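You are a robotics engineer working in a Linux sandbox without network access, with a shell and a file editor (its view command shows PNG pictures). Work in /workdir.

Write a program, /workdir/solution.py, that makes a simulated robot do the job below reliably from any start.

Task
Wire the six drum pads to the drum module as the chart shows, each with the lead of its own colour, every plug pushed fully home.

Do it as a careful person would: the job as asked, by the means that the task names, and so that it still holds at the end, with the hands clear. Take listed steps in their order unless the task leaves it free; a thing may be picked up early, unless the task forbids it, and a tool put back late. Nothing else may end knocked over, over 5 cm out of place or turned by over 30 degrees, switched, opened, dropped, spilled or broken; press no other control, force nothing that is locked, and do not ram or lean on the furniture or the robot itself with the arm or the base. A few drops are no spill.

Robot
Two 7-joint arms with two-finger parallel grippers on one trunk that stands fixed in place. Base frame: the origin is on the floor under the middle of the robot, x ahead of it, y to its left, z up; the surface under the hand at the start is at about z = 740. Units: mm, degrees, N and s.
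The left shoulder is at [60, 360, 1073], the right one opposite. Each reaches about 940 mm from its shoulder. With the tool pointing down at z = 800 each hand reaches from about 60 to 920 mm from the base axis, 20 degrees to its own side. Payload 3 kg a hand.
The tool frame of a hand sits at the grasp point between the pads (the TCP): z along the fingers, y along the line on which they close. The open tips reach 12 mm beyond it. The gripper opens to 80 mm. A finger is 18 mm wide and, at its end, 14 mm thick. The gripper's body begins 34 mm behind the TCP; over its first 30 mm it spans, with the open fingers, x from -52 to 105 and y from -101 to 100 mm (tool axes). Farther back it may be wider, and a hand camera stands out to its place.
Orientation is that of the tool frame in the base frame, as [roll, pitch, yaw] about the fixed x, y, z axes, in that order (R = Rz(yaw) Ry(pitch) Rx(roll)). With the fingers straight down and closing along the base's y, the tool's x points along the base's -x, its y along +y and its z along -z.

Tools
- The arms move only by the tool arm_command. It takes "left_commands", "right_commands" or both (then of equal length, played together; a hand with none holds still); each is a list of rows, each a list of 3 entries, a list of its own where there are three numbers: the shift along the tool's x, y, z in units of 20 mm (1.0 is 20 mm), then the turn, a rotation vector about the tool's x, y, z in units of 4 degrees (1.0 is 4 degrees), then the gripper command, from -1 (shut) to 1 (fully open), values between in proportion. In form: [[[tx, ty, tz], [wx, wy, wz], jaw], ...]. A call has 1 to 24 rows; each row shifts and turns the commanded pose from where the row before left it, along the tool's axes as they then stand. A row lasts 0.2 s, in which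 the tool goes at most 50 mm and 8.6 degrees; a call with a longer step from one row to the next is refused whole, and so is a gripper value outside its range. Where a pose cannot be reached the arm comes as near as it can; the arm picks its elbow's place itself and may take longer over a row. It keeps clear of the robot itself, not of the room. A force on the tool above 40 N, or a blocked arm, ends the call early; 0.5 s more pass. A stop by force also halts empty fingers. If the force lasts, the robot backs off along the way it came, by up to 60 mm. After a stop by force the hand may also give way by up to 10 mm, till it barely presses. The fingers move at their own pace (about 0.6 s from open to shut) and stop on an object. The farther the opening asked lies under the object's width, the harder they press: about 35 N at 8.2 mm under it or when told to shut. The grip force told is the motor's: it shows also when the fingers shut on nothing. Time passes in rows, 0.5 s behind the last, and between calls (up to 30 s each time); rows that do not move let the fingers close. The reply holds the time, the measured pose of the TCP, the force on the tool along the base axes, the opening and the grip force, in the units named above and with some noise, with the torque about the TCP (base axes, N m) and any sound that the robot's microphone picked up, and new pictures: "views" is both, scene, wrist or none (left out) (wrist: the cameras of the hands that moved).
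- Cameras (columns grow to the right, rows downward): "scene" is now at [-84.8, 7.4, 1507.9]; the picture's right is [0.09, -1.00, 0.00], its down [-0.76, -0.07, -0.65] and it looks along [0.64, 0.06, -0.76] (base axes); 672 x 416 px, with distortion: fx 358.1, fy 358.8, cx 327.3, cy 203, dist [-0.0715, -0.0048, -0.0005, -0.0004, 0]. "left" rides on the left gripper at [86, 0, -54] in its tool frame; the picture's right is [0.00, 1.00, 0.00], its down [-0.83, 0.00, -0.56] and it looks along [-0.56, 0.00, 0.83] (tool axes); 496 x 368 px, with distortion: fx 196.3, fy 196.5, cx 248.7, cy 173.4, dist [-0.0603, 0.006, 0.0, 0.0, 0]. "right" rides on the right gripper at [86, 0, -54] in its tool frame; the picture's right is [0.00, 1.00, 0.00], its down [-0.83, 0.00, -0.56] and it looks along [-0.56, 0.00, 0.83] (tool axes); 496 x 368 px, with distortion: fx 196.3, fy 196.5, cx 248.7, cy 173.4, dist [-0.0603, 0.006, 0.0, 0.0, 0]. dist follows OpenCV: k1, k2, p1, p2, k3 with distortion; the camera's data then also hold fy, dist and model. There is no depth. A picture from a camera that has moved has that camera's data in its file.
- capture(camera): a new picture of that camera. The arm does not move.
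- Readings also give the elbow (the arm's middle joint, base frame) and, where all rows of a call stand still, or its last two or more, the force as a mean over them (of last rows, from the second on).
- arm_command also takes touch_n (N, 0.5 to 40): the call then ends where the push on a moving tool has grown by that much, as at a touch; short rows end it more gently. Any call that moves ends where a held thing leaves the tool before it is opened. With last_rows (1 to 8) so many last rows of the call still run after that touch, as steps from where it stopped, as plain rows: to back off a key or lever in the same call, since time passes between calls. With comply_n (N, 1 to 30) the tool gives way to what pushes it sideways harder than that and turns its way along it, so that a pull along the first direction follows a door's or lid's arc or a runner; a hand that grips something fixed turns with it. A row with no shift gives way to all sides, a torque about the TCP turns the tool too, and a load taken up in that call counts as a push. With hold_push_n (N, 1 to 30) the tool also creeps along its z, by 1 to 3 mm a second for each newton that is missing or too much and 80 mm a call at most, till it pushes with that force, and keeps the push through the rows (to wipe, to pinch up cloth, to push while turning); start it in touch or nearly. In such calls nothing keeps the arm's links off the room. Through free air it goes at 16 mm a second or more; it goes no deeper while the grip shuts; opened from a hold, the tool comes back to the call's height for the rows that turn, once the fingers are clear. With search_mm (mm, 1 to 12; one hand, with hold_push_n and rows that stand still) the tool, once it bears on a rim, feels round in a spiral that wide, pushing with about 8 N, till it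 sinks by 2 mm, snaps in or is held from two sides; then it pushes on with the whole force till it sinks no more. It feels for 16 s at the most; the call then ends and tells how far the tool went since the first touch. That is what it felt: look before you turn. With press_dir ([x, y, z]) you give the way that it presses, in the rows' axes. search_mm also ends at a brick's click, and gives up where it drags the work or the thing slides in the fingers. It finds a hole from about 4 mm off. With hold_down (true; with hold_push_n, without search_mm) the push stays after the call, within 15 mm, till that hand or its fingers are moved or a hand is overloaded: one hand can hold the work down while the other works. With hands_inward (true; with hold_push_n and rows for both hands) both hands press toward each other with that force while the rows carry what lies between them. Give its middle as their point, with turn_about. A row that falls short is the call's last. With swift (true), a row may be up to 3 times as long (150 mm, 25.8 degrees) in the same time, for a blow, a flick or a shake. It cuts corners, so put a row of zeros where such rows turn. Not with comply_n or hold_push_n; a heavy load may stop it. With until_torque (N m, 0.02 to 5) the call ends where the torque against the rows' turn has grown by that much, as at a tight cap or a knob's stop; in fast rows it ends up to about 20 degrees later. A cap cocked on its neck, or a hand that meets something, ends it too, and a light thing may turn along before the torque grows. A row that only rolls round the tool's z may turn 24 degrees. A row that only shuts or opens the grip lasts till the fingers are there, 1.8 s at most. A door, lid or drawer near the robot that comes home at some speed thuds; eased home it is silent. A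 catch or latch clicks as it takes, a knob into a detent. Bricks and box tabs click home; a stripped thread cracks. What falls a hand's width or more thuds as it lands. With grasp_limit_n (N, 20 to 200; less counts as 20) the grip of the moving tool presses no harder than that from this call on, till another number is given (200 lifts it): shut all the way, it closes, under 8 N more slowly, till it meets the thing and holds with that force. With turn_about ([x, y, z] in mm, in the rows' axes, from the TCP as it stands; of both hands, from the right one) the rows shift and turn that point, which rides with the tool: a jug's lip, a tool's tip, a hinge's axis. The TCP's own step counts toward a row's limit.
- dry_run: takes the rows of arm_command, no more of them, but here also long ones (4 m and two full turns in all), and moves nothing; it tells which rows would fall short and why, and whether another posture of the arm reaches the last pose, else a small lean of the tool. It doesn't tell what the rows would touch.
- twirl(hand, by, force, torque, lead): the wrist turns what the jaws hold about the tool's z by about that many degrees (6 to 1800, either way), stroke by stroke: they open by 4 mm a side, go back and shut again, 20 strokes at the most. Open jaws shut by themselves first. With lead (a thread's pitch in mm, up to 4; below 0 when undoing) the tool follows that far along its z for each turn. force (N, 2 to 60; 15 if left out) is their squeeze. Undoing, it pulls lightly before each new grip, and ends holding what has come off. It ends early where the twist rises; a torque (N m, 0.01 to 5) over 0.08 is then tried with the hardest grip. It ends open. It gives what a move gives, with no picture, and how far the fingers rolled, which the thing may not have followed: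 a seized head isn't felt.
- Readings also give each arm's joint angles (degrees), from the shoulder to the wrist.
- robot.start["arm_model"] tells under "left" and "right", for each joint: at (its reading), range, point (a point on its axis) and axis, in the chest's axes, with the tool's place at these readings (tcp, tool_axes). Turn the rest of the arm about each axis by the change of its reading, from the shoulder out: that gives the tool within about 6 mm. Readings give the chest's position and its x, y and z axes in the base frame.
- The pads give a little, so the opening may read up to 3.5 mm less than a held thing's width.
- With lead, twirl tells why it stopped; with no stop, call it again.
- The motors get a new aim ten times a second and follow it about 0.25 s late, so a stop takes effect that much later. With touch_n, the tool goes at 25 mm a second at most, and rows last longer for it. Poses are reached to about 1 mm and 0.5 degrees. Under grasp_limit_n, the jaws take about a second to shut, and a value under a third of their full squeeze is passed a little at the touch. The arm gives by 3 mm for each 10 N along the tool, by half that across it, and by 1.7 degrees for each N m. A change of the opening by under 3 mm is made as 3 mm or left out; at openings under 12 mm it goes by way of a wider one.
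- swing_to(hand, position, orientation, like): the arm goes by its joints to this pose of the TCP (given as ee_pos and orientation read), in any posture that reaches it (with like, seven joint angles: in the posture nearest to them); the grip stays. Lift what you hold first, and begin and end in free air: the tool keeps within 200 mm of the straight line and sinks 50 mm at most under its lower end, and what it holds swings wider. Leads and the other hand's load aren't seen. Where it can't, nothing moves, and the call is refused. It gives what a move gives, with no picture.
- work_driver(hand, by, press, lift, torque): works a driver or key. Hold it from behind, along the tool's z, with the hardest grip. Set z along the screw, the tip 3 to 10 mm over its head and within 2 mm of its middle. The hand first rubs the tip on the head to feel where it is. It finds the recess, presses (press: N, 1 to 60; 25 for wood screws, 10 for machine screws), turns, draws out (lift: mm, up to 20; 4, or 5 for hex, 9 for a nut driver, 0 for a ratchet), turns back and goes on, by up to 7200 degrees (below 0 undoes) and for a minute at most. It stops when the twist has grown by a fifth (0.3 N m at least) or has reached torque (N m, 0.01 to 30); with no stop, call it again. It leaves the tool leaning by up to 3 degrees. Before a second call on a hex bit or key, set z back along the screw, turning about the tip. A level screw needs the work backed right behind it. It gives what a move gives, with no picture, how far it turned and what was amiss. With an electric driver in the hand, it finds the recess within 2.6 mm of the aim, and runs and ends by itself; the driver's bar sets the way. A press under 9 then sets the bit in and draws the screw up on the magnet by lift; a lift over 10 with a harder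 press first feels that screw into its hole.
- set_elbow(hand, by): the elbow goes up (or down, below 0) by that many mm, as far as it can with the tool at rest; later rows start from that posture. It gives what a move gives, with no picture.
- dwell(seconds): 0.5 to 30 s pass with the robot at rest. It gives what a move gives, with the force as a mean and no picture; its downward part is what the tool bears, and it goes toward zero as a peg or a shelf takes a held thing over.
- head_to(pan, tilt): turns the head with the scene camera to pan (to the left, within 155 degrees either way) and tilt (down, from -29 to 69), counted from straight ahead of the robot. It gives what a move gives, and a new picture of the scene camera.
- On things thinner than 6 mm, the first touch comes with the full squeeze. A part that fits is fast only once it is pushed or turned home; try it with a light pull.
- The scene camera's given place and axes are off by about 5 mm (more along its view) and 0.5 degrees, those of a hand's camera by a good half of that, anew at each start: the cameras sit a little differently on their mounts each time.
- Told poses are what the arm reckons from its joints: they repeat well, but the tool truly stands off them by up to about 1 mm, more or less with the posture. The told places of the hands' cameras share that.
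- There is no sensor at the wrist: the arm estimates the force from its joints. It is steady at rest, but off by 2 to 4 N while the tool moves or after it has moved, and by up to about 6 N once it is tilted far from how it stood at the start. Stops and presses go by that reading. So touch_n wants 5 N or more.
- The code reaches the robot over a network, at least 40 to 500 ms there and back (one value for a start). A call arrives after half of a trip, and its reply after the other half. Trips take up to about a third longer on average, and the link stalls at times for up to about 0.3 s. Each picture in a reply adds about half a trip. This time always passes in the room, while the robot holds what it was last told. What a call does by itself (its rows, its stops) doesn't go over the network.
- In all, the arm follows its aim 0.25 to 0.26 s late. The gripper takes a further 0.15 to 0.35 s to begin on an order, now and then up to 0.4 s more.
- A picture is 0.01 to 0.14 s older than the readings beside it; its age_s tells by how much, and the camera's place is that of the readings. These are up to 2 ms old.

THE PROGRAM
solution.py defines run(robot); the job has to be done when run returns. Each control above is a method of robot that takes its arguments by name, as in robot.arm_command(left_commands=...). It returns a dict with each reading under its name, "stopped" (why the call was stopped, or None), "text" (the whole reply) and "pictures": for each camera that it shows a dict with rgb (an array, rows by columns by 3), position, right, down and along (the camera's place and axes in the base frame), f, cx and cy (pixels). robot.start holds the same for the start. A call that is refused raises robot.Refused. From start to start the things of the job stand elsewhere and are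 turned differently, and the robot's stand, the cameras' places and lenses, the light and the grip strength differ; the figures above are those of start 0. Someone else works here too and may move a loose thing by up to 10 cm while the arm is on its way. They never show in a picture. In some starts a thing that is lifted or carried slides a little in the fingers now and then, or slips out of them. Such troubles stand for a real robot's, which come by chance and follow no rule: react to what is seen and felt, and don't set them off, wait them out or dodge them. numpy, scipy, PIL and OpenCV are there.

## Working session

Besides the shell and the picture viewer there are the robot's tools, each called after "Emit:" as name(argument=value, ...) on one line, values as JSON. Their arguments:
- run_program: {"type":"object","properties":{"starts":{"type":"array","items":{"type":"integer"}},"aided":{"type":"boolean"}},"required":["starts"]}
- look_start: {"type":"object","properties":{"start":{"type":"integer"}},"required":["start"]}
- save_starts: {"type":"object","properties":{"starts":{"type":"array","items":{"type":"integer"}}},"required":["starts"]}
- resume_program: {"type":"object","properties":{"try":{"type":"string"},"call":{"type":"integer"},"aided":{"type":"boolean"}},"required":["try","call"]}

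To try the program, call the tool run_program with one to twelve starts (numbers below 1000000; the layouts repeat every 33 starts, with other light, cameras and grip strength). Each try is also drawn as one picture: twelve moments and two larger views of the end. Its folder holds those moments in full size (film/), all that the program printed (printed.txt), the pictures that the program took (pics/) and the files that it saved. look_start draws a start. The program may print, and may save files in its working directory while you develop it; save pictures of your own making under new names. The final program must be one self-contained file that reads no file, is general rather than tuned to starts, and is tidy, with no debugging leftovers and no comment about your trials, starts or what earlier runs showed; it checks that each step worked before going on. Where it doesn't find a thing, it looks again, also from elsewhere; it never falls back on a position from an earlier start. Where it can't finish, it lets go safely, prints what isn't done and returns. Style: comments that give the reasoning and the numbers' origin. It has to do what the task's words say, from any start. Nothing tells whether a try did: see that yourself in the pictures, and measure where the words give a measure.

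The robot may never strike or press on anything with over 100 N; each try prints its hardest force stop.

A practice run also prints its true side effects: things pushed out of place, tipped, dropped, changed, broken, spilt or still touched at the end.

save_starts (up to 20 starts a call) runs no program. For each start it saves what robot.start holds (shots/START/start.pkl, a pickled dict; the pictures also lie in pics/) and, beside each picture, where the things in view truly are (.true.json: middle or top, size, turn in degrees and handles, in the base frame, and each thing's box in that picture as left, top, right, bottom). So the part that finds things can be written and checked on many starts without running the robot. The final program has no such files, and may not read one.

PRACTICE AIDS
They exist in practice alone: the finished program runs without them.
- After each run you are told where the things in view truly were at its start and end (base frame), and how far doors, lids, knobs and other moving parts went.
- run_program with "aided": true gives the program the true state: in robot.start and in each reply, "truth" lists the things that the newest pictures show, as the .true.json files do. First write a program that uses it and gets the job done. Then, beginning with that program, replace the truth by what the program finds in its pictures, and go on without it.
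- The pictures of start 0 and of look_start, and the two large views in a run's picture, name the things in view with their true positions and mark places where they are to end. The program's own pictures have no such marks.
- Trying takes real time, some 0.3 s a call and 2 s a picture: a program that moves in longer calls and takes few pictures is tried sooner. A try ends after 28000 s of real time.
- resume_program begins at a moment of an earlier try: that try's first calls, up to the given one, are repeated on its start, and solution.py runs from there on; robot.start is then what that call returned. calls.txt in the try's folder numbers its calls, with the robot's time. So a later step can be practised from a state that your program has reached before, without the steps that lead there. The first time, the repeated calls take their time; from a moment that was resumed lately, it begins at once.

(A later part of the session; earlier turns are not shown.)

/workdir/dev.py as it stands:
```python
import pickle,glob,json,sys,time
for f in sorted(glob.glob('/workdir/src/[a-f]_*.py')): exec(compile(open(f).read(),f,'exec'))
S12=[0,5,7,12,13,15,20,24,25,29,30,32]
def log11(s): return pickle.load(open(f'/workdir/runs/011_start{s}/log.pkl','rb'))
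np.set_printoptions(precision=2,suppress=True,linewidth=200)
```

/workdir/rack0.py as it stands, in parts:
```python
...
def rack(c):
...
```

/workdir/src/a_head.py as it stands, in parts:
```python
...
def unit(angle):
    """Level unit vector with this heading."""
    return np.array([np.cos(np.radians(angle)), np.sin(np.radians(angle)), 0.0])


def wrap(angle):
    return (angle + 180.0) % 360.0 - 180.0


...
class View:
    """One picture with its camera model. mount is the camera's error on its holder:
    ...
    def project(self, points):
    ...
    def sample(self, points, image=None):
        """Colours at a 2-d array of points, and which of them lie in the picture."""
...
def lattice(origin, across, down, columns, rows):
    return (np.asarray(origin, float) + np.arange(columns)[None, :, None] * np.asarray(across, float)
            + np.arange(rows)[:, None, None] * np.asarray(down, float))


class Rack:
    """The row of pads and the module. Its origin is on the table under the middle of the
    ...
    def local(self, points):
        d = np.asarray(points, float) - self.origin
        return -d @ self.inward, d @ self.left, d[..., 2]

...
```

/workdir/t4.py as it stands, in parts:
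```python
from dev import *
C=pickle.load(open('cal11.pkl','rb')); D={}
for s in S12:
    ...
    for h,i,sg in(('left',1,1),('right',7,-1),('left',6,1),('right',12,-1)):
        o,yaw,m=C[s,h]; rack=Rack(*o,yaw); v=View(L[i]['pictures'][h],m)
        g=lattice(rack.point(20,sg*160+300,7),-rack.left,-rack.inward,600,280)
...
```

```bash
cd /workdir && cat > src/d_plugs.py <<'E'


# ---------------------------------------------------------------- plugs and cables

# Hues of the leads once the grey table is taken as white, and how far each may stray.
HUES = {'red': (2, 12), 'orange': (26, 11), 'yellow': (49, 12), 'green': (120, 35), 'blue': (222, 30)}
FINGER_ROW = 223                # a hand camera's rows from here on may show its own fingers


def ramp(value, low, high):
    return np.clip((value - low) / (high - low), 0.0, 1.0)


def tints(balanced):
    """How much each pixel of a white-balanced picture has each lead's colour, 0 to 1."""
    hue, saturation, value = cv2.split(cv2.cvtColor(np.float32(balanced), cv2.COLOR_RGB2HSV))
    strong = ramp(saturation, 0.15, 0.42) * ramp(value, 0.25, 0.45)
    return {name: np.float32(strong * ramp(np.abs(wrap(hue - middle)), 1.25 * width, 0.75 * width))
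            for name, (middle, width) in HUES.items()}


def patch(along, across):
    """Points 1 mm apart over a rectangle in a plug's own axes, mirrored to both sides."""
    a, b = np.meshgrid(np.arange(along[0], along[1] + 0.01), np.arange(across[0], across[1] + 0.01))
    return np.stack([np.tile(a.ravel(), 2), np.concatenate([b.ravel(), -b.ravel()])], 1)


# What a plug looks like from above: (area, weight of the lead's colour, weight of black).
# The black boot and the coloured cable behind it tell the rear from the bare pin.
PLUG_LOOK = [(patch((-15, 15), (0.5, 6.5)), 0.70, 0.0),
             (patch((-15, 15), (7.5, 10.5)), -0.36, 0.0),
             (patch((17, 21), (0.5, 6.5)), -0.10, -0.08),
             (patch((-21, -17), (0.5, 6.5)), -0.10, 0.0),
             (patch((-24, -17), (0.5, 2.5)), 0.0, 0.28),
             (patch((-23, -17), (6.0, 8.0)), 0.0, -0.10),
             (patch((-37, -28), (0.5, 1.5)), 0.12, -0.10)]
LOOK_POINTS = np.vstack([area for area, _, _ in PLUG_LOOK])
LOOK_TINT, LOOK_BLACK = (np.concatenate([np.full(len(part[0]), part[k] / len(part[0])) for part in PLUG_LOOK])
                         for k in (1, 2))


class Plug:
    """A plug on the table: the middle of its barrel and the heading of its pin."""

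    def __init__(self, colour, middle, heading, score=1.0):
        self.colour, self.middle, self.heading, self.score = colour, np.array(middle, float), wrap(heading), score

    def point(self, along, across=0.0):
        along, across = np.asarray(along, float)[..., None], np.asarray(across, float)[..., None]
        return self.middle + along * unit(self.heading) + across * unit(self.heading + 90)


class TopView:
    """A hand picture unrolled onto the level of the plugs' axes, 1 mm a pixel, rows along
    the base's x and columns along its y."""

    def __init__(self, view, rack, middle, half_depth, half_width):
        self.corner = np.array([middle[0] - half_depth, middle[1] - half_width, rack.origin[2] + BARREL_R])
        grid = lattice(self.corner, (0, 1, 0), (1, 0, 0), 2 * half_width + 1, 2 * half_depth + 1)
        colours, seen = view.sample(grid)
        self.seen = seen & (view.project(grid)[..., 1] < FINGER_ROW) & (rack.local(grid)[0] > 3)
        # Most of what is seen is table: it gives the white point and, locally, the light.
        grey = np.median(colours[self.seen], axis=0) if self.seen.any() else np.ones(3)
        balanced = np.where(self.seen[..., None], colours / np.maximum(grey, 1.0), 1.0)
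        light = cv2.medianBlur(np.uint8(np.clip(100 * balanced.mean(axis=2), 20, 255)), 45) / 100.0
        balanced = balanced / light[..., None]
        self.tint = tints(balanced)
        coloured = np.clip(sum(self.tint.values()), 0, 1)
        least, most = balanced.min(axis=2), balanced.max(axis=2)
        # White plastic is at least 5 % brighter than the table and has a shadow beside it.
        self.tint['white'] = np.float32((ramp(least, 1.0, 1.17) - 0.4 * ramp(most, 1.0, 0.75)) * (1 - coloured))
        self.black = np.float32(ramp(most, 0.62, 0.32))
        self.balanced = balanced

    def index(self, points):
        return np.moveaxis((np.asarray(points) - self.corner)[..., :2], -1, 0)

    def read(self, image, points, outside=0.0):
        return ndimage.map_coordinates(image, self.index(points), order=1, cval=outside)

    def likeness(self, plug):
        points = plug.point(*LOOK_POINTS.T)
        return float(LOOK_TINT @ self.read(self.tint[plug.colour], points) + LOOK_BLACK @ self.read(self.black, points))

    def refine(self, plug):
        """The best-fitting plug near this one, by ever finer steps."""
        best = Plug(plug.colour, plug.middle, plug.heading, self.likeness(plug))
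        for step in (1.6, 0.8, 0.4, 0.2):
            for _ in range(6):
                trials = [Plug(best.colour, best.point(a * step, b * step), best.heading + 3 * c * step)
                          for a, b, c in np.vstack([np.eye(3), -np.eye(3)])]
                for trial in trials:
                    trial.score = self.likeness(trial)
                top = max(trials, key=lambda trial: trial.score)
                if top.score <= best.score:
                    break
                best = top
        return best

    def plugs(self, least=0.42):
        """All plugs in view, the surest first. A coarse search over headings at 2 mm a pixel
        gives the candidates."""
        def halve(image):
            return cv2.GaussianBlur(image, (0, 0), 0.8)[::2, ::2].copy()

        black, tint = halve(self.black), {name: halve(self.tint[name]) for name in COLOURS}
        scores = {name: [] for name in COLOURS}
        headings = np.arange(0, 360, 10)
        for heading in headings:
            cells = tuple(np.rint(Plug(None, (0, 0, 0), heading).point(*LOOK_POINTS.T)[:, :2].T / 2).astype(int) + 20)
            kernels = np.zeros((2, 41, 41), np.float32)
            np.add.at(kernels[0], cells, LOOK_TINT)
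            np.add.at(kernels[1], cells, LOOK_BLACK)
            boot = cv2.filter2D(black, -1, kernels[1], borderType=cv2.BORDER_CONSTANT)
            for name in COLOURS:
                scores[name].append(boot + cv2.filter2D(tint[name], -1, kernels[0], borderType=cv2.BORDER_CONSTANT))
        found = []
        for name in COLOURS:
            stack = np.array(scores[name])
            top = stack.max(axis=0)
            peaks = np.argwhere((top == ndimage.maximum_filter(top, 7)) & (top > 0.75 * least))
            for r, c in sorted(peaks, key=lambda peak: -top[tuple(peak)])[:6]:
                found.append(self.refine(Plug(name, self.corner + (2 * r, 2 * c, 0), headings[stack[:, r, c].argmax()])))
        kept = []
        for plug in sorted(found, key=lambda plug: -plug.score):
            if plug.score > least and all(np.linalg.norm(plug.middle - other.middle) > 11 for other in kept):
                kept.append(plug)
        return kept
E
cat > t5.py <<'E'
from dev import *
C=pickle.load(open('cal11.pkl','rb')); ims=[]
def draw(top,P):
    im=np.uint8(np.clip(top.balanced*140,0,255))[...,::-1].copy()
    for p in P:
        q=[tuple(np.rint(top.index(p.point(a,b))[::-1]).astype(int).tolist()) for a,b in[(-16,9),(16,9),(44,0),(16,-9),(-16,-9)]]
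        cv2.polylines(im,[np.array(q)],True,(255,0,255))
    return im[::-1,::-1]
for s in S12:
    L=log11(s); row=[]
    for h,i,sg in(('left',1,1),('right',7,-1),('left',6,1),('right',12,-1)):
        o,yaw,m=C[s,h]; rack=Rack(*o,yaw); v=View(L[i]['pictures'][h],m); t=time.time()
        top=TopView(v,rack,rack.point(165,sg*160,0),175,340); P=top.plugs(0.3); t=time.time()-t
        T=[x for x in L[0]['truth'] if 'plug' in x['name']]; txt=''
        for p in P:
            c=[np.array(x['centre'])-p.point(9) for x in T if x['name'].startswith(p.colour)]
            e=min(c,key=np.linalg.norm) if c else None
            txt+=' %s%.2f'%(p.colour[0],p.score)+('' if e is None else '(%.0f)'%np.hypot(*e[:2]))
        print(s,i,'%.1fs'%t,txt)
        if i in(1,7): row.append(draw(top,P))
    ims.append(np.hstack(row))
cv2.imwrite('v/a.png',np.vstack([ims[k] for k in (1,3,6,7,10)]))
E
python t5.py
```

```text
0 1 1.7s  r0.96(1) g0.96(3) g0.95(2) w0.90(2) w0.89(1) r0.87(1) y0.71(5) y0.71(6) o0.69 o0.68 r0.63(61) b0.63(4) r0.63(61) b0.55(20) o0.54 w0.53(60) g0.51(62) w0.50(60) g0.50(61) o0.49 y0.48(63) w0.46(142) w0.45(264) y0.43(42) y0.38(63) r0.36(307) y0.34(44) r0.34(259)
0 7 1.7s  w1.03(3) w0.95(4) y0.90(2) y0.90(2) b0.88(2) o0.87 o0.85 b0.81(3) r0.79(4) r0.72(4) g0.67(4) y0.66(61) y0.64(62) o0.61 o0.60 b0.58(62) b0.58(62) w0.56(135) r0.55(63) r0.53(63) w0.53(63) w0.52(63) g0.52(13) w0.51(101) o0.41 o0.38 y0.38(292) r0.38(146) y0.37(139) r0.34(92) b0.32(298) b0.32(58)
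0 6 1.6s  g1.01(2) w0.90(3) g0.89(2) w0.82(4) r0.79(1) r0.76(5) r0.67(61) r0.65(61) g0.56(61) w0.53(37) w0.52(113) w0.51(149) w0.47(57) r0.40(168) g0.38(61)
0 12 1.7s  y0.96(1) o0.96 o0.91 y0.87(1) b0.75(1) b0.66(4) o0.66 o0.66 y0.59(60) w0.59(239) w0.54(233) y0.54(60) w0.53(256) w0.53(223) w0.53(223) w0.48(165) b0.42(61) b0.37(57) b0.34(59) b0.34(42)
5 1 1.7s  g1.02(2) g1.01(2) w0.96(1) r0.95(1) w0.94(1) r0.87(2) y0.85(6) y0.84(6) o0.82 o0.82 r0.69(59) r0.66(58) y0.64(64) y0.61(64) o0.60 g0.58(59) o0.57 g0.57(59) w0.52(60) w0.51(61) w0.50(187) w0.48(83) b0.44(9) r0.39(303) b0.38(10) y0.38(113) y0.38(107) r0.38(61) o0.37 o0.36 g0.32(120)
5 7 1.6s  w0.90(6) w0.89(5) g0.89(4) g0.89(4) y0.88(2) o0.86 o0.86 y0.86(0) b0.84(3) b0.81(4) r0.79(5) r0.71(7) y0.67(60) y0.66(60) o0.64 r0.64(63) o0.63 b0.63(62) r0.60(63) b0.58(62) g0.54(63) g0.53(63) w0.53(86) w0.49(200) w0.48(120) w0.42(188) r0.39(103) r0.38(131) o0.36 y0.36(56) y0.36(309) b0.35(95) b0.35(95) o0.35
5 6 1.6s  g0.89(4) g0.89(4) w0.84(4) w0.83(3) r0.77(4) r0.73(5) r0.67(58) r0.65(58) w0.56(85) g0.56(56) w0.56(58) w0.55(29) w0.55(58) g0.55(55) r0.54(7) g0.31(149) g0.30(129)
5 12 1.5s  y0.90(1) o0.87 y0.87(1) o0.84 w0.71(317) o0.67 o0.66 y0.64(60) y0.64(59) b0.61(16) b0.54(17) w0.53(308) w0.50(329) w0.48(256) b0.47(13) w0.47(198) w0.47(266) o0.37 b0.35(41) o0.35 y0.35(113) y0.34(118)
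7 1 1.8s  w0.97(1) g0.96(1) g0.95(1) r0.91(1) w0.90(1) r0.88(1) b0.77(6) y0.77(6) y0.75(6) o0.70 o0.67 r0.65(59) b0.63(2) r0.62(59) y0.60(64) y0.59(64) w0.54(85) w0.54(60) w0.53(85) w0.53(60) g0.51(59) o0.51 g0.51(58) b0.47(65) o0.44 y0.39(87) r0.37(303) r0.36(94) b0.31(135)
7 7 1.7s  w1.02(6) w0.99(6) y0.94(1) o0.93 y0.93(1) b0.92(1) g0.92(5) o0.91 g0.89(6) b0.83(2) r0.80(7) r0.78(7) y0.67(59) y0.67(59) o0.65 o0.65 b0.64(59) r0.64(65) r0.60(65) g0.56(64) g0.56(65) w0.54(65) w0.51(81) w0.50(95) w0.45(81) r0.40(104) o0.39 b0.38(58) r0.37(87) y0.37(306) y0.36(304) o0.35 b0.32(213) b0.32(90) g0.31(144)
7 6 1.9s  w0.96(3) g0.92(3) g0.87(3) w0.87(3) r0.84(2) r0.79(3) r0.67(59) r0.66(59) w0.60(144) g0.59(59) g0.57(57) w0.56(113) w0.55(123) w0.54(113) r0.40(124) r0.37(59) g0.34(160)
7 12 1.9s  o0.95 y0.95(2) y0.92(2) o0.86 b0.79(4) b0.75(5) b0.71(60) b0.68(60) o0.67 o0.66 y0.63(59) y0.63(60) w0.61(182) w0.57(213) w0.49(247) w0.45(246) w0.43(224) y0.38(82) y0.34(91)
12 1 1.4s  w1.05(1) g0.99(1) g0.99(1) w0.98(2) r0.95(1) r0.89(0) y0.82(5) y0.80(5) b0.79(4) o0.78 o0.74 b0.73(5) r0.63(59) r0.62(59) w0.58(60) y0.57(64) b0.56(63) y0.55(64) g0.55(60) w0.55(61) g0.54(59) o0.54 o0.49 b0.47(64) w0.47(185) w0.44(270) b0.40(88) y0.39(142) r0.37(306) o0.37 o0.36 y0.35(82) b0.34(91) r0.34(36)
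12 7 1.6s  b0.85(2) y0.85(3) o0.84 g0.82(3) y0.82(3) o0.81 g0.81(3) b0.75(3) r0.74(3) y0.65(62) y0.65(62) r0.64(4) o0.62 b0.58(62) o0.58 b0.55(62) r0.52(62) r0.51(62) b0.51(178) w0.46(14) g0.46(62) g0.45(62) w0.45(119) b0.45(133) y0.44(150) y0.43(96) w0.42(126) w0.41(302) r0.35(86) o0.35 r0.35(125) o0.34
12 6 1.6s  g0.91(3) w0.91(2) g0.89(3) r0.83(3) r0.75(4) r0.65(60) r0.64(59) g0.57(58) g0.54(57) w0.51(113) w0.49(174) w0.45(142) w0.45(187) w0.42(133) r0.39(144) r0.35(82) g0.33(136) g0.33(154)
12 12 1.5s  o0.91 o0.88 b0.83(4) y0.81(3) y0.79(5) b0.79(5) y0.70(61) b0.68(61) b0.67(61) y0.67(61) o0.66 o0.65 w0.64(366) w0.59(363) y0.58(108) w0.55(290) w0.52(323) w0.48(282) b0.41(94) b0.40(94) o0.35 o0.34
13 1 1.5s  w1.01(1) g0.99(1) g0.99(1) r0.94(1) r0.85(2) b0.83(6) w0.82(1) o0.81 o0.80 b0.75(7) r0.63(59) r0.62(59) y0.57(18) o0.57 w0.56(59) g0.55(58) o0.55 w0.55(73) g0.54(59) b0.54(65) w0.53(62) w0.52(76) b0.52(66) y0.48(15) y0.46(29) o0.38 o0.37 r0.37(299) r0.35(110) b0.34(106) b0.32(101)
13 7 1.6s  w0.97(6) w0.96(6) b0.93(1) o0.91 y0.91(1) o0.90 y0.90(1) g0.86(5) g0.85(5) b0.83(1) r0.72(7) r0.66(8) o0.66 y0.66(61) y0.66(60) o0.65 b0.65(60) b0.63(59) r0.56(64) w0.56(65) g0.54(64) r0.53(65) g0.52(65) w0.50(65) w0.48(27) w0.48(87) r0.41(84) y0.38(307) o0.36 y0.36(277) b0.35(99) o0.35 b0.34(125) r0.30(84)
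13 6 1.5s  g0.96(2) g0.94(2) r0.84(3) w0.83(2) r0.78(6) r0.68(60) r0.67(60) w0.60(2) g0.58(58) g0.57(58) w0.56(67) w0.56(163) w0.56(160) r0.41(82) g0.34(77) g0.32(97)
13 12 1.5s  y0.96(1) o0.90 o0.85 b0.82(3) y0.82(1) b0.77(3) b0.70(60) b0.67(59) o0.66 w0.66(290) w0.65(297) o0.65 w0.57(225) w0.55(266) w0.55(256) w0.51(295) y0.47(58) y0.41(59) b0.41(83) b0.41(119) o0.35 y0.35(35) o0.34 y0.32(43)
15 1 1.6s  g0.94(0) g0.93(1) w0.87(2) w0.83(1) r0.82(2) y0.76(5) b0.74(3) r0.74(2) y0.74(5) b0.70(3) o0.70 o0.65 y0.54(64) r0.53(61) w0.53(234) w0.53(258) r0.53(61) w0.51(213) y0.51(63) g0.51(60) b0.50(62) o0.49 g0.49(59) w0.49(288) o0.42 b0.40(63) y0.38(85) b0.37(89) y0.37(84) r0.37(169) r0.37(305) b0.32(87)
15 7 1.5s  w0.88(5) w0.87(6) o0.86 y0.85(1) y0.84(1) o0.82 b0.76(1) g0.71(4) g0.70(3) b0.70(1) y0.63(61) o0.57 r0.57(14) y0.56(60) o0.51 b0.51(154) b0.50(60) b0.49(103) r0.49(18) b0.48(60) w0.42(66) w0.41(66) w0.41(124) w0.39(123) o0.34 g0.33(63) y0.33(307) y0.33(83) g0.32(64) o0.31
15 6 1.7s  g0.92(2) w0.83(3) g0.83(1) w0.77(3) r0.75(4) r0.67(1) g0.62(60) g0.58(58) w0.50(121) w0.48(166) w0.45(58) w0.43(47) r0.43(60) g0.38(127) g0.32(107) r0.30(58)
15 12 1.5s  o0.95 y0.91(1) o0.89 b0.85(1) y0.83(1) b0.83(1) b0.65(60) b0.65(60) y0.65(61) o0.64 y0.64(60) o0.63 w0.58(263) w0.57(284) w0.57(252) w0.54(276) w0.49(281) b0.39(103) y0.38(99) b0.38(105) y0.35(99)
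20 1 1.8s  g0.91(1) g0.85(1) r0.85(1) w0.80(5) r0.78(2) w0.73(4) b0.72(8) y0.71(8) w0.71(41) o0.71 o0.69 b0.69(8) w0.68(173) y0.67(8) r0.66(59) r0.65(58) g0.58(60) w0.58(134) o0.58 o0.57 y0.55(66) g0.54(60) y0.52(65) w0.50(178) b0.48(66) b0.45(65) o0.42 o0.41 r0.39(306) r0.39(82) b0.36(51) g0.34(207) g0.34(204) y0.31(41)
20 7 1.8s  b0.85(2) w0.85(4) w0.83(4) y0.81(2) b0.79(3) y0.78(3) r0.78(6) o0.78 o0.76 g0.76(6) r0.72(7) w0.69(502) o0.69 w0.69(196) w0.67(64) y0.66(62) o0.66 b0.65(62) g0.63(6) y0.62(62) r0.61(63) r0.60(64) w0.59(164) b0.59(61) o0.48 y0.46(276) o0.44 y0.43(220) g0.41(39) b0.39(144) b0.39(145) r0.38(110) r0.37(84)
20 6 1.4s  g0.89(2) g0.89(2) r0.74(4) w0.71(24) r0.70(5) w0.69(6) w0.65(166) w0.62(44) r0.61(58) w0.61(164) w0.61(114) r0.60(57) g0.58(59) g0.55(58) r0.43(129) r0.39(84)
20 12 1.7s  y0.87(1) y0.85(1) o0.80 b0.76(5) b0.75(3) o0.73 o0.65 o0.65 b0.64(61) b0.63(60) y0.63(61) y0.61(60) w0.61(181) w0.60(31) w0.60(200) b0.50(8) w0.50(91) o0.48 w0.48(107)
24 1 1.8s  w1.00(2) g0.95(1) g0.93(1) w0.93(2) r0.90(1) r0.87(1) y0.76(7) y0.72(8) o0.71 b0.69(6) o0.69 b0.66(6) w0.61(65) y0.60(65) r0.60(59) w0.60(76) r0.59(59) w0.55(59) w0.55(230) g0.52(58) y0.50(66) o0.49 g0.48(58) o0.47 r0.43(309) b0.42(41) o0.41 b0.41(40) y0.39(91) r0.37(192) y0.36(91)
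24 7 1.6s  y0.86(2) y0.84(3) o0.84 b0.83(2) w0.83(6) w0.81(5) b0.80(2) o0.78 g0.76(4) g0.75(4) r0.68(5) r0.67(6) y0.66(61) y0.64(61) w0.58(69) o0.57 o0.56 r0.53(63) w0.53(78) w0.53(491) r0.51(63) w0.51(92) o0.51 o0.49 b0.49(62) b0.47(62) g0.40(64) y0.40(311) y0.39(248) g0.39(64) r0.38(87) r0.35(103)
24 6 1.6s  w0.98(1) g0.96(1) g0.95(1) r0.92(2) r0.83(2) w0.82(2) r0.64(59) r0.62(59) w0.60(72) w0.60(68) g0.57(59) g0.56(58) w0.55(104) r0.39(97) r0.37(110) g0.33(18) g0.33(106)
24 12 1.7s  o0.95 y0.92(1) o0.91 b0.90(1) y0.82(3) b0.82(2) y0.66(61) y0.64(61) o0.62 o0.61 b0.61(60) b0.59(60) w0.55(319) w0.54(288) w0.49(263) w0.48(285) w0.46(302) y0.39(101) y0.38(85) o0.35 o0.32
25 1 1.7s  g1.00(1) g1.00(1) w0.99(1) w0.96(1) r0.92(1) r0.88(1) y0.81(4) y0.80(4) b0.79(4) b0.78(5) o0.71 o0.67 r0.67(60) r0.64(61) y0.63(61) y0.56(63) g0.55(60) g0.55(60) w0.54(270) w0.52(304) w0.52(166) w0.52(60) b0.49(62) o0.46 b0.45(63) o0.43 r0.41(304) r0.39(196) y0.39(101) y0.38(94) o0.38 b0.37(37) g0.33(113) g0.32(232)
25 7 1.8s  w0.94(6) w0.91(5) y0.87(1) y0.86(1) o0.85 o0.82 b0.81(0) g0.80(5) g0.79(5) b0.77(1) y0.66(59) y0.63(60) w0.62(114) r0.59(9) w0.58(169) o0.55 r0.55(9) w0.54(158) o0.53 b0.50(60) b0.49(60) w0.49(114) g0.43(64) g0.42(64) g0.40(61) g0.39(102) y0.36(299) o0.35 y0.34(79) o0.34 r0.33(64) b0.30(85)
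25 6 1.6s  w0.95(2) w0.89(2) r0.86(1) g0.84(2) r0.81(3) g0.74(2) r0.68(61) r0.68(61) w0.60(159) g0.60(60) w0.59(153) w0.59(128) g0.58(59) g0.39(177) g0.38(156)
25 12 1.5s  y0.91(1) b0.85(1) o0.84 o0.83 y0.79(2) b0.79(5) y0.65(59) w0.64(224) y0.63(59) w0.63(193) w0.59(216) b0.55(58) w0.54(242) w0.53(223) b0.50(59) w0.50(195) o0.41 y0.41(89) y0.37(79) o0.36 b0.30(42)
29 1 1.9s  g0.96(1) g0.96(1) r0.96(1) w0.91(2) r0.88(0) o0.86 o0.84 w0.84(2) y0.80(7) y0.78(7) b0.72(6) b0.67(6) r0.62(59) r0.61(59) o0.59 o0.57 y0.56(65) g0.55(60) w0.54(247) y0.53(64) g0.53(60) w0.52(59) w0.51(381) w0.50(294) g0.48(169) g0.47(132) b0.41(64) r0.38(252) b0.36(64) y0.36(99) r0.36(298) o0.36 y0.36(105) o0.35
29 7 1.8s  w0.96(3) w0.93(2) y0.91(3) y0.88(3) o0.88 o0.87 b0.87(3) r0.78(3) b0.77(3) r0.70(5) o0.65 y0.65(62) o0.65 y0.65(62) g0.61(4) b0.61(62) b0.59(62) r0.57(62) r0.56(62) w0.53(61) g0.50(2) w0.49(62) w0.49(70) w0.45(168) r0.39(121) b0.37(84) r0.37(107) y0.36(310) y0.36(276) o0.35 o0.33 b0.33(38)
29 6 1.4s  g1.00(1) r0.89(2) g0.88(1) w0.86(3) w0.81(4) r0.77(3) r0.65(60) r0.63(59) o0.55 w0.53(77) o0.51 w0.50(104) g0.48(61) w0.47(57) w0.45(164) g0.41(61) r0.39(121) r0.38(132) g0.36(21) g0.36(44)
29 12 1.6s  y0.90(1) b0.85(2) y0.82(4) b0.80(4) b0.69(61) b0.69(62) y0.67(62) y0.64(61) o0.61 o0.58 w0.56(267) w0.54(250) w0.54(254) w0.52(278) w0.50(223) w0.50(126) o0.49 o0.46 o0.40 o0.39 y0.39(117) y0.35(109) b0.33(83)
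30 1 1.7s  w0.94(2) g0.94(1) g0.93(0) w0.91(3) r0.88(1) r0.83(0) y0.74(7) y0.71(7) b0.66(6) o0.66 o0.66 b0.64(5) w0.60(220) w0.58(60) r0.57(60) y0.57(65) w0.55(263) r0.55(59) g0.54(59) g0.51(59) w0.50(340) y0.49(65) b0.49(65) o0.48 o0.41 y0.37(105) r0.35(305) y0.34(87) r0.34(123) g0.33(162) g0.32(121)
30 7 1.5s  w1.01(4) w1.00(5) b0.95(3) o0.93 o0.93 g0.92(3) y0.92(1) g0.91(3) y0.89(1) b0.86(3) r0.85(6) r0.80(6) y0.68(62) y0.68(62) o0.67 o0.65 b0.65(62) b0.64(62) r0.61(63) r0.60(64) g0.58(62) g0.58(62) w0.52(148) w0.52(160) w0.50(63) b0.50(93) b0.49(123) w0.48(25) o0.38 y0.37(307) o0.37 y0.36(60) g0.33(104) g0.33(133) r0.31(84)
30 6 1.5s  g0.91(3) w0.91(2) r0.87(1) g0.87(3) w0.83(4) r0.82(3) r0.69(60) r0.65(60) w0.62(148) w0.61(96) w0.60(152) g0.55(58) g0.55(58) w0.50(77) r0.41(86) r0.39(82) g0.35(120) g0.34(114)
30 12 1.5s  o0.97 o0.93 y0.89(2) b0.86(4) y0.80(3) b0.77(2) b0.68(63) b0.67(62) y0.65(61) o0.65 y0.64(61) o0.62 w0.56(308) w0.55(304) w0.55(348) w0.51(276) w0.49(319) b0.41(80) y0.41(115) y0.39(62) o0.35
32 1 1.5s  g0.98(2) g0.98(2) w0.97(2) r0.95(0) w0.94(3) r0.90(0) y0.86(7) o0.84 o0.84 y0.83(6) b0.68(7) y0.66(65) y0.65(65) r0.64(59) r0.63(60) o0.63 o0.61 w0.58(173) g0.56(58) g0.56(59) w0.56(197) b0.55(23) w0.54(58) w0.54(58) g0.45(122) o0.40 o0.40 y0.39(88) r0.37(310) r0.34(85) y0.32(87)
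32 7 1.6s  w0.90(4) y0.90(2) o0.89 o0.89 y0.88(3) w0.87(3) b0.85(3) g0.84(3) g0.82(2) b0.78(3) y0.66(61) y0.64(62) o0.63 w0.63(192) o0.62 r0.56(17) b0.54(62) w0.54(171) b0.54(62) w0.51(63) g0.49(61) w0.48(62) r0.47(21) g0.46(62) o0.39 o0.39 y0.39(309) y0.37(167) g0.36(92) g0.31(148) b0.31(88) b0.30(299)
32 6 1.5s  w0.92(4) g0.88(3) w0.81(5) g0.79(4) r0.77(4) r0.73(2) w0.68(190) w0.64(168) g0.58(57) g0.56(57) w0.51(133) w0.46(148) r0.44(60) r0.37(60) g0.33(165)
32 12 1.5s  y0.93(2) o0.92 o0.90 b0.85(1) y0.83(3) b0.78(2) y0.65(62) y0.64(61) o0.64 o0.64 b0.55(60) w0.53(206) w0.53(256) w0.53(288) w0.52(177) w0.50(263) w0.49(137) b0.48(60) y0.42(88) y0.36(96) b0.32(42) b0.30(39)
```

```bash
cd /workdir && python - <<'E'
s=open('src/d_plugs.py').read()
a=s.index('# What a plug looks like'); b=s.index('class Plug')
s=s[:a]+'''# What a plug looks like from above, as areas in its own axes. The barrel is judged by its
# outer strips, which a mere cable doesn't fill; the black boot and the cable behind it tell
# the rear from the bare pin.
AREAS = {'barrel': patch((-15, 15), (2.5, 6.5)), 'flanks': patch((-15, 15), (7.5, 10.5)),
         'ahead': patch((17, 21), (0.5, 6.5)), 'behind': patch((-21, -17), (0.5, 6.5)),
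         'boot': patch((-24, -17), (0.5, 2.5)), 'by boot': patch((-25, -19), (6.0, 8.0)),
         'cable': patch((-37, -28), (0.5, 1.5)), 'by cable': patch((-37, -28), (5.0, 7.0))}
AREA_POINTS = np.vstack(list(AREAS.values()))


def weights(**parts):
    """Weights on AREA_POINTS that sum the named areas' means with the given factors."""
    return np.concatenate([np.full(len(area), parts.get(name.replace(' ', '_'), 0.0) / len(area))
                           for name, area in AREAS.items()])


BARREL_LOOK = weights(barrel=1.0, flanks=-0.6, ahead=-0.2, behind=-0.2)     # on the lead's colour
CABLE_LOOK = weights(cable=1.0, by_cable=-1.0)                              # likewise
BOOT_LOOK = weights(boot=1.0, by_boot=-0.5, cable=-0.3, by_cable=-0.3, ahead=-0.2)      # on black


'''+s[b:]
s=s.replace('''        points = plug.point(*LOOK_POINTS.T)
        return float(LOOK_TINT @ self.read(self.tint[plug.colour], points) + LOOK_BLACK @ self.read(self.black, points))
''','''        """0 to about 1. Barrel, boot and cable multiply, so no one of them passes alone."""
        points = plug.point(*AREA_POINTS.T)
        tint, black = self.read(self.tint[plug.colour], points), self.read(self.black, points)
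        return float(max(BARREL_LOOK @ tint, 0) * (0.45 + 0.6 * BOOT_LOOK @ black) * (0.75 + 0.3 * CABLE_LOOK @ tint))
''')
s=s.replace('LOOK_POINTS','AREA_POINTS').replace('cells, LOOK_TINT','cells, BARREL_LOOK + 0.2 * CABLE_LOOK').replace('cells, LOOK_BLACK','cells, 0.4 * BOOT_LOOK')
s=s.replace('(top > 0.75 * least)','(top > 0.45)').replace('least=0.42','least=0.3')
open('src/d_plugs.py','w').write(s)
E
cat > t5.py <<'E'
from dev import *
C=pickle.load(open('cal11.pkl','rb')); ims=[]
def draw(top,P):
    im=np.uint8(np.clip(top.balanced*140,0,255))[...,::-1].copy()
    for p in P:
        q=[tuple(np.rint(top.index(p.point(a,b))[::-1]).astype(int).tolist()) for a,b in[(-16,9),(16,9),(44,0),(16,-9),(-16,-9)]]
        cv2.polylines(im,[np.array(q)],True,(255,0,255))
    return im[::-1,::-1]
for s in S12:
    L=log11(s); row=[]; txt=''
    for h,i,sg in(('left',1,1),('right',7,-1)):
        o,yaw,m=C[s,h]; rack=Rack(*o,yaw); v=View(L[i]['pictures'][h],m); t=time.time()
        top=TopView(v,rack,rack.point(165,sg*160,0),175,340); P=top.plugs(0.15); t=time.time()-t
        T=[x for x in L[0]['truth'] if 'plug' in x['name']]
        for col in COLOURS[:3] if sg>0 else COLOURS[3:]:
            txt+=' | '+col[0]
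            for p in [p for p in P if p.colour==col][:3]:
                c=[np.array(x['centre'])-p.point(9) for x in T if x['name'].startswith(p.colour)]
                e=min(c,key=np.linalg.norm) if c else None
                txt+=' %.2f'%(p.score)+('' if e is None else '(%.0f)'%np.hypot(*e[:2]))
        row.append(draw(top,P))
    print(s,txt)
    ims.append(np.hstack(row))
cv2.imwrite('v/a.png',np.vstack([ims[k] for k in (5,6,10)]))
E
python t5.py
```

```text
0  | r 0.83(1) 0.67(1) 0.25(60) | w 0.71(2) 0.69(1) 0.26(60) | g 0.80(3) 0.79(2) 0.18(62) | y 0.72(2) 0.71(2) 0.27(61) | b 0.69(2) 0.57(3) 0.22(62) | o 0.67 0.64 0.24
5  | r 0.81(1) 0.65(2) 0.27(58) | w 0.85(1) 0.75(1) 0.26(73) | g 0.94(2) 0.93(2) 0.25(59) | y 0.67(1) 0.64(2) 0.27(59) | b 0.63(3) 0.56(4) 0.23(62) | o 0.65 0.65 0.26
7  | r 0.74(1) 0.69(1) 0.26(59) | w 0.88(1) 0.73(0) 0.26(59) | g 0.82(2) 0.79(1) 0.18(59) | y 0.79(1) 0.78(1) 0.28(59) | b 0.75(1) 0.60(2) 0.28(59) | o 0.78 0.74 0.27
12  | r 0.81(1) 0.70(1) 0.25(59) | w 1.02(1) 0.89(2) 0.32(60) | g 0.88(1) 0.87(1) 0.24(60) | y 0.62(3) 0.57(3) 0.27(61) | b 0.64(2) 0.49(3) 0.21(62) | o 0.62 0.58 0.23
13  | r 0.80(1) 0.63(2) 0.27(58) | w 0.94(1) 0.66(1) 0.29(60) | g 0.88(1) 0.87(1) 0.21(59) | y 0.73(1) 0.72(1) 0.27(60) | b 0.78(1) 0.60(1) 0.25(60) | o 0.72 0.72 0.27
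15  | r 0.59(2) 0.48(2) 0.20(61) | w 0.68(2) 0.61(1) 0.21(127) | g 0.77(0) 0.76(1) 0.17(60) | y 0.64(1) 0.62(1) 0.25(60) | b 0.50(1) 0.42(1) 0.21(159) | o 0.66 0.59 0.23
20  | r 0.62(1) 0.51(2) 0.26(58) | w 0.49(4) 0.43(41) 0.41(4) | g 0.75(1) 0.65(1) 0.23(60) | y 0.59(2) 0.52(2) 0.24(61) | b 0.65(2) 0.53(3) 0.25(62) | o 0.50 0.49 0.26
24  | r 0.73(1) 0.67(1) 0.24(59) | w 0.92(2) 0.80(2) 0.34(60) | g 0.80(1) 0.75(1) 0.19(58) | y 0.65(2) 0.62(2) 0.26(61) | b 0.60(2) 0.56(2) 0.19(62) | o 0.61 0.54 0.22
25  | r 0.76(1) 0.69(1) 0.26(60) | w 0.90(1) 0.82(1) 0.26(61) | g 0.91(1) 0.90(1) 0.21(60) | y 0.67(1) 0.65(0) 0.27(57) | b 0.58(0) 0.52(1) 0.18(59) | o 0.63 0.58 0.22
29  | r 0.83(1) 0.68(0) 0.26(59) | w 0.75(2) 0.60(2) 0.27(60) | g 0.82(1) 0.82(1) 0.25(131) | y 0.73(3) 0.69(3) 0.26(62) | b 0.68(3) 0.51(3) 0.24(61) | o 0.67 0.66 0.27
30  | r 0.69(1) 0.61(0) 0.22(60) | w 0.79(2) 0.76(3) 0.29(241) | g 0.78(1) 0.77(0) 0.23(59) | y 0.76(1) 0.70(2) 0.27(61) | b 0.82(3) 0.65(2) 0.26(62) | o 0.78 0.77 0.27
32  | r 0.81(0) 0.71(0) 0.29(60) | w 0.86(2) 0.80(2) 0.28(58) | g 0.88(3) 0.87(2) 0.23(59) | y 0.71(2) 0.69(3) 0.27(61) | b 0.64(3) 0.53(3) 0.21(62) | o 0.70 0.69 0.25
```

View /workdir/v/a.png

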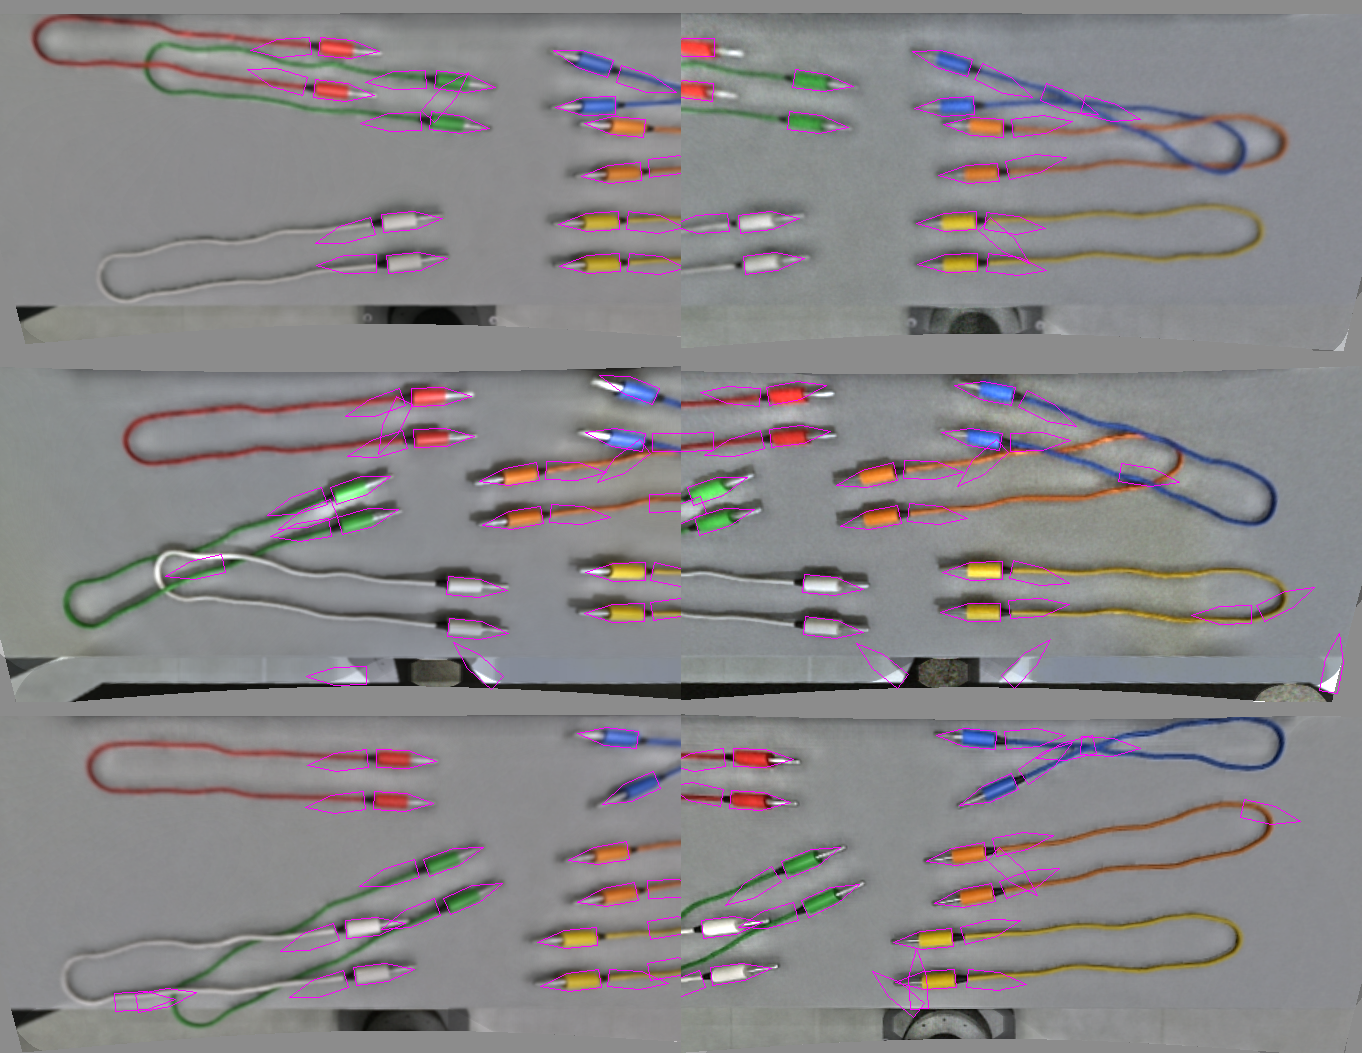

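```bash
cd /workdir && cat > t6.py <<'E'
from dev import *
L=pickle.load(open('runs/007_start0/log.pkl','rb')); ims=[]
for i,r in enumerate(L):
    for k,p in r['pictures'].items():
        print(i,k,r.get('right_ee_pos'),r.get('right_orientation'),r.get('right_finger_gap'))
        if r.get('right_finger_gap',99)<16:
            ims.append(cv2.resize(p['rgb'][130:330,168:328][::-1,::-1,::-1],None,fx=3,fy=3,interpolation=cv2.INTER_CUBIC))
cv2.imwrite('v/a.png',np.hstack(ims[:3]))
E
python t6.py
```

```text
0 right [581.8, -74.9, 770.6] [-179.8, 10.1, 167.1] 46.1
1 right [582.1, -75.2, 763.0] [-179.7, 10.1, 167.1] 46.1
2 right [582.1, -75.2, 763.9] [179.9, 10.0, 166.5] 31.0
3 right [581.9, -75.3, 789.3] [179.8, 10.0, 166.5] 31.0
4 scene [499.3, 59.8, 800.2] [179.8, 9.9, 166.9] 31.0
4 right [499.3, 59.8, 800.2] [179.8, 9.9, 166.9] 31.0
5 right [480.1, 39.4, 765.8] [-179.8, 10.1, 167.0] 31.0
6 scene [479.8, 40.0, 850.1] [-179.8, 10.1, 167.0] 45.8
6 right [479.8, 40.0, 850.1] [-179.8, 10.1, 167.0] 45.8
7 right [358.1, -55.3, 775.3] [-180.0, 7.8, -86.9] 27.8
8 right [358.1, -55.2, 755.0] [-180.0, 7.8, -86.9] 27.8
9 right [358.1, -55.2, 755.0] [-180.0, 7.8, -86.9] 13.0
10 scene [359.0, -55.7, 829.9] [179.7, 8.2, -87.0] 13.0
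10 right [359.0, -55.7, 829.9] [179.7, 8.2, -87.0] 13.0
11 scene [540.0, -85.6, 830.6] [180.0, 8.5, 179.9] 13.0
11 right [540.0, -85.6, 830.6] [180.0, 8.5, 179.9] 13.0
12 scene [559.4, -85.4, 780.0] [-179.9, 8.0, -179.9] 13.0
12 right [559.4, -85.4, 780.0] [-179.9, 8.0, -179.9] 13.0
```

View /workdir/v/a.png

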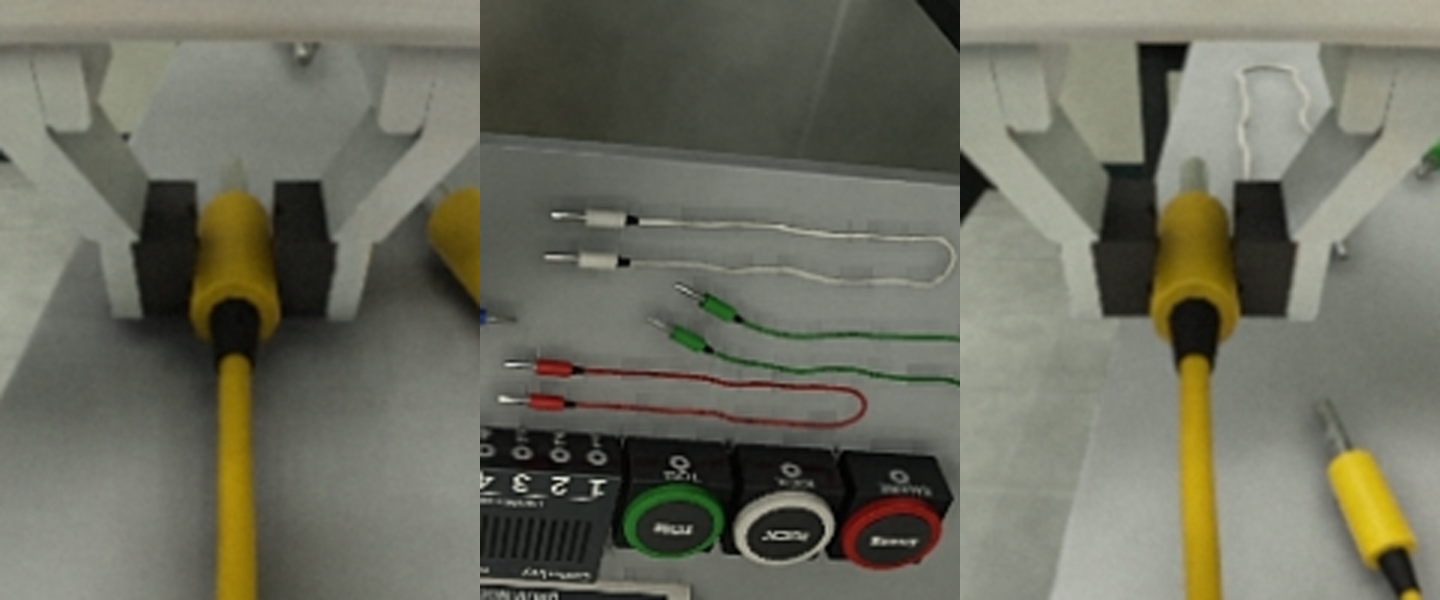

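```bash
cd /workdir && cat > t7.py <<'E'
from dev import *
C=pickle.load(open('cal11.pkl','rb')); ims=[]
for s in S12:
    L=log11(s); o,yaw,m=C[s,'left']; rack=Rack(*o,yaw); v=View(L[0]['pictures']['scene'])
    c,ok=v.sample(lattice(rack.point(-170,250,330),-rack.left*1.25,-UP*1.25,400,290))
    ims.append(np.uint8(c)[...,::-1])
cv2.imwrite('v/a.png', np.vstack([np.hstack(ims[i:i+4]) for i in range(0,len(ims),4)]))
d=pickle.load(open('shots/0/start.pkl','rb'))
for h in('left','right'): print([ (j['at'],j['range']) for j in d['arm_model'][h]['joints']] if 'joints' in d['arm_model'][h] else d['arm_model'][h])
print([k for k in d])
E
python t7.py
```

```text
{'at': [2.44, -12.76, 4.52, 136.03, 1.19, 56.74, 6.18], 'range': [[-164.0, 164.0], [-99.0, 99.0], [-164.0, 164.0], [6.0, 174.0], [-164.0, 164.0], [-33.0, 179.0], [-209.0, 119.0]], 'point': [[60.0, 360.0, 0.0], [60.0, 360.0, 0.0], [-9.7, 363.0, 308.2], [70.2, 353.1, 326.4], [434.1, 311.9, 184.4], [434.1, 311.9, 184.4], [521.5, 302.4, 77.4]], 'axis': [[0.0, 0.0, -1.0], [0.0425, 0.9991, 0.0], [0.2206, -0.0094, -0.9753], [0.1192, 0.9927, 0.0174], [-0.8309, 0.0901, 0.5491], [0.1079, 0.9942, 0.0], [0.0008, -0.0001, 1.0]], 'slides': [False, False, False, False, False, False, False], 'tcp': [521.4, 302.4, -22.6], 'tool_axes': [[-1.0, 0.0001, 0.0008], [0.0001, 1.0, 0.0001], [-0.0008, 0.0001, -1.0]]}
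{'at': [28.06, -2.12, 6.8, 129.75, 0.22, 52.33, 34.68], 'range': [[-164.0, 164.0], [-99.0, 99.0], [-164.0, 164.0], [6.0, 174.0], [-164.0, 164.0], [-33.0, 179.0], [-209.0, 119.0]], 'point': [[60.0, -360.0, 0.0], [60.0, -360.0, 0.0], [49.7, -365.5, 315.8], [117.3, -318.4, 318.8], [408.6, -116.4, 149.6], [408.6, -116.4, 149.6], [481.1, -66.4, 42.6]], 'axis': [[0.0, 0.0, 1.0], [-0.4704, 0.8825, 0.0], [-0.0327, -0.0174, 0.9993], [-0.5715, 0.8206, -0.0044], [0.6513, 0.4503, -0.6108], [-0.5696, 0.8219, -0.0014], [0.0011, -0.0009, -1.0]], 'slides': [False, False, False, False, False, False, False], 'tcp': [481.2, -66.5, -57.4], 'tool_axes': [[-1.0, -0.0007, -0.0011], [-0.0007, 1.0, -0.0009], [0.0011, -0.0009, -1.0]]}
['stopped', 'text', 'time', 'left_ee_pos', 'left_orientation', 'left_wrist_force', 'left_torque', 'left_finger_gap', 'left_finger_force', 'left_joint angles', 'left_elbow', 'right_ee_pos', 'right_orientation', 'right_wrist_force', 'right_torque', 'right_finger_gap', 'right_finger_force', 'right_joint angles', 'right_elbow', 'chest position', 'chest axes', 'head pan, tilt', 'pictures', 'arm_model']
```

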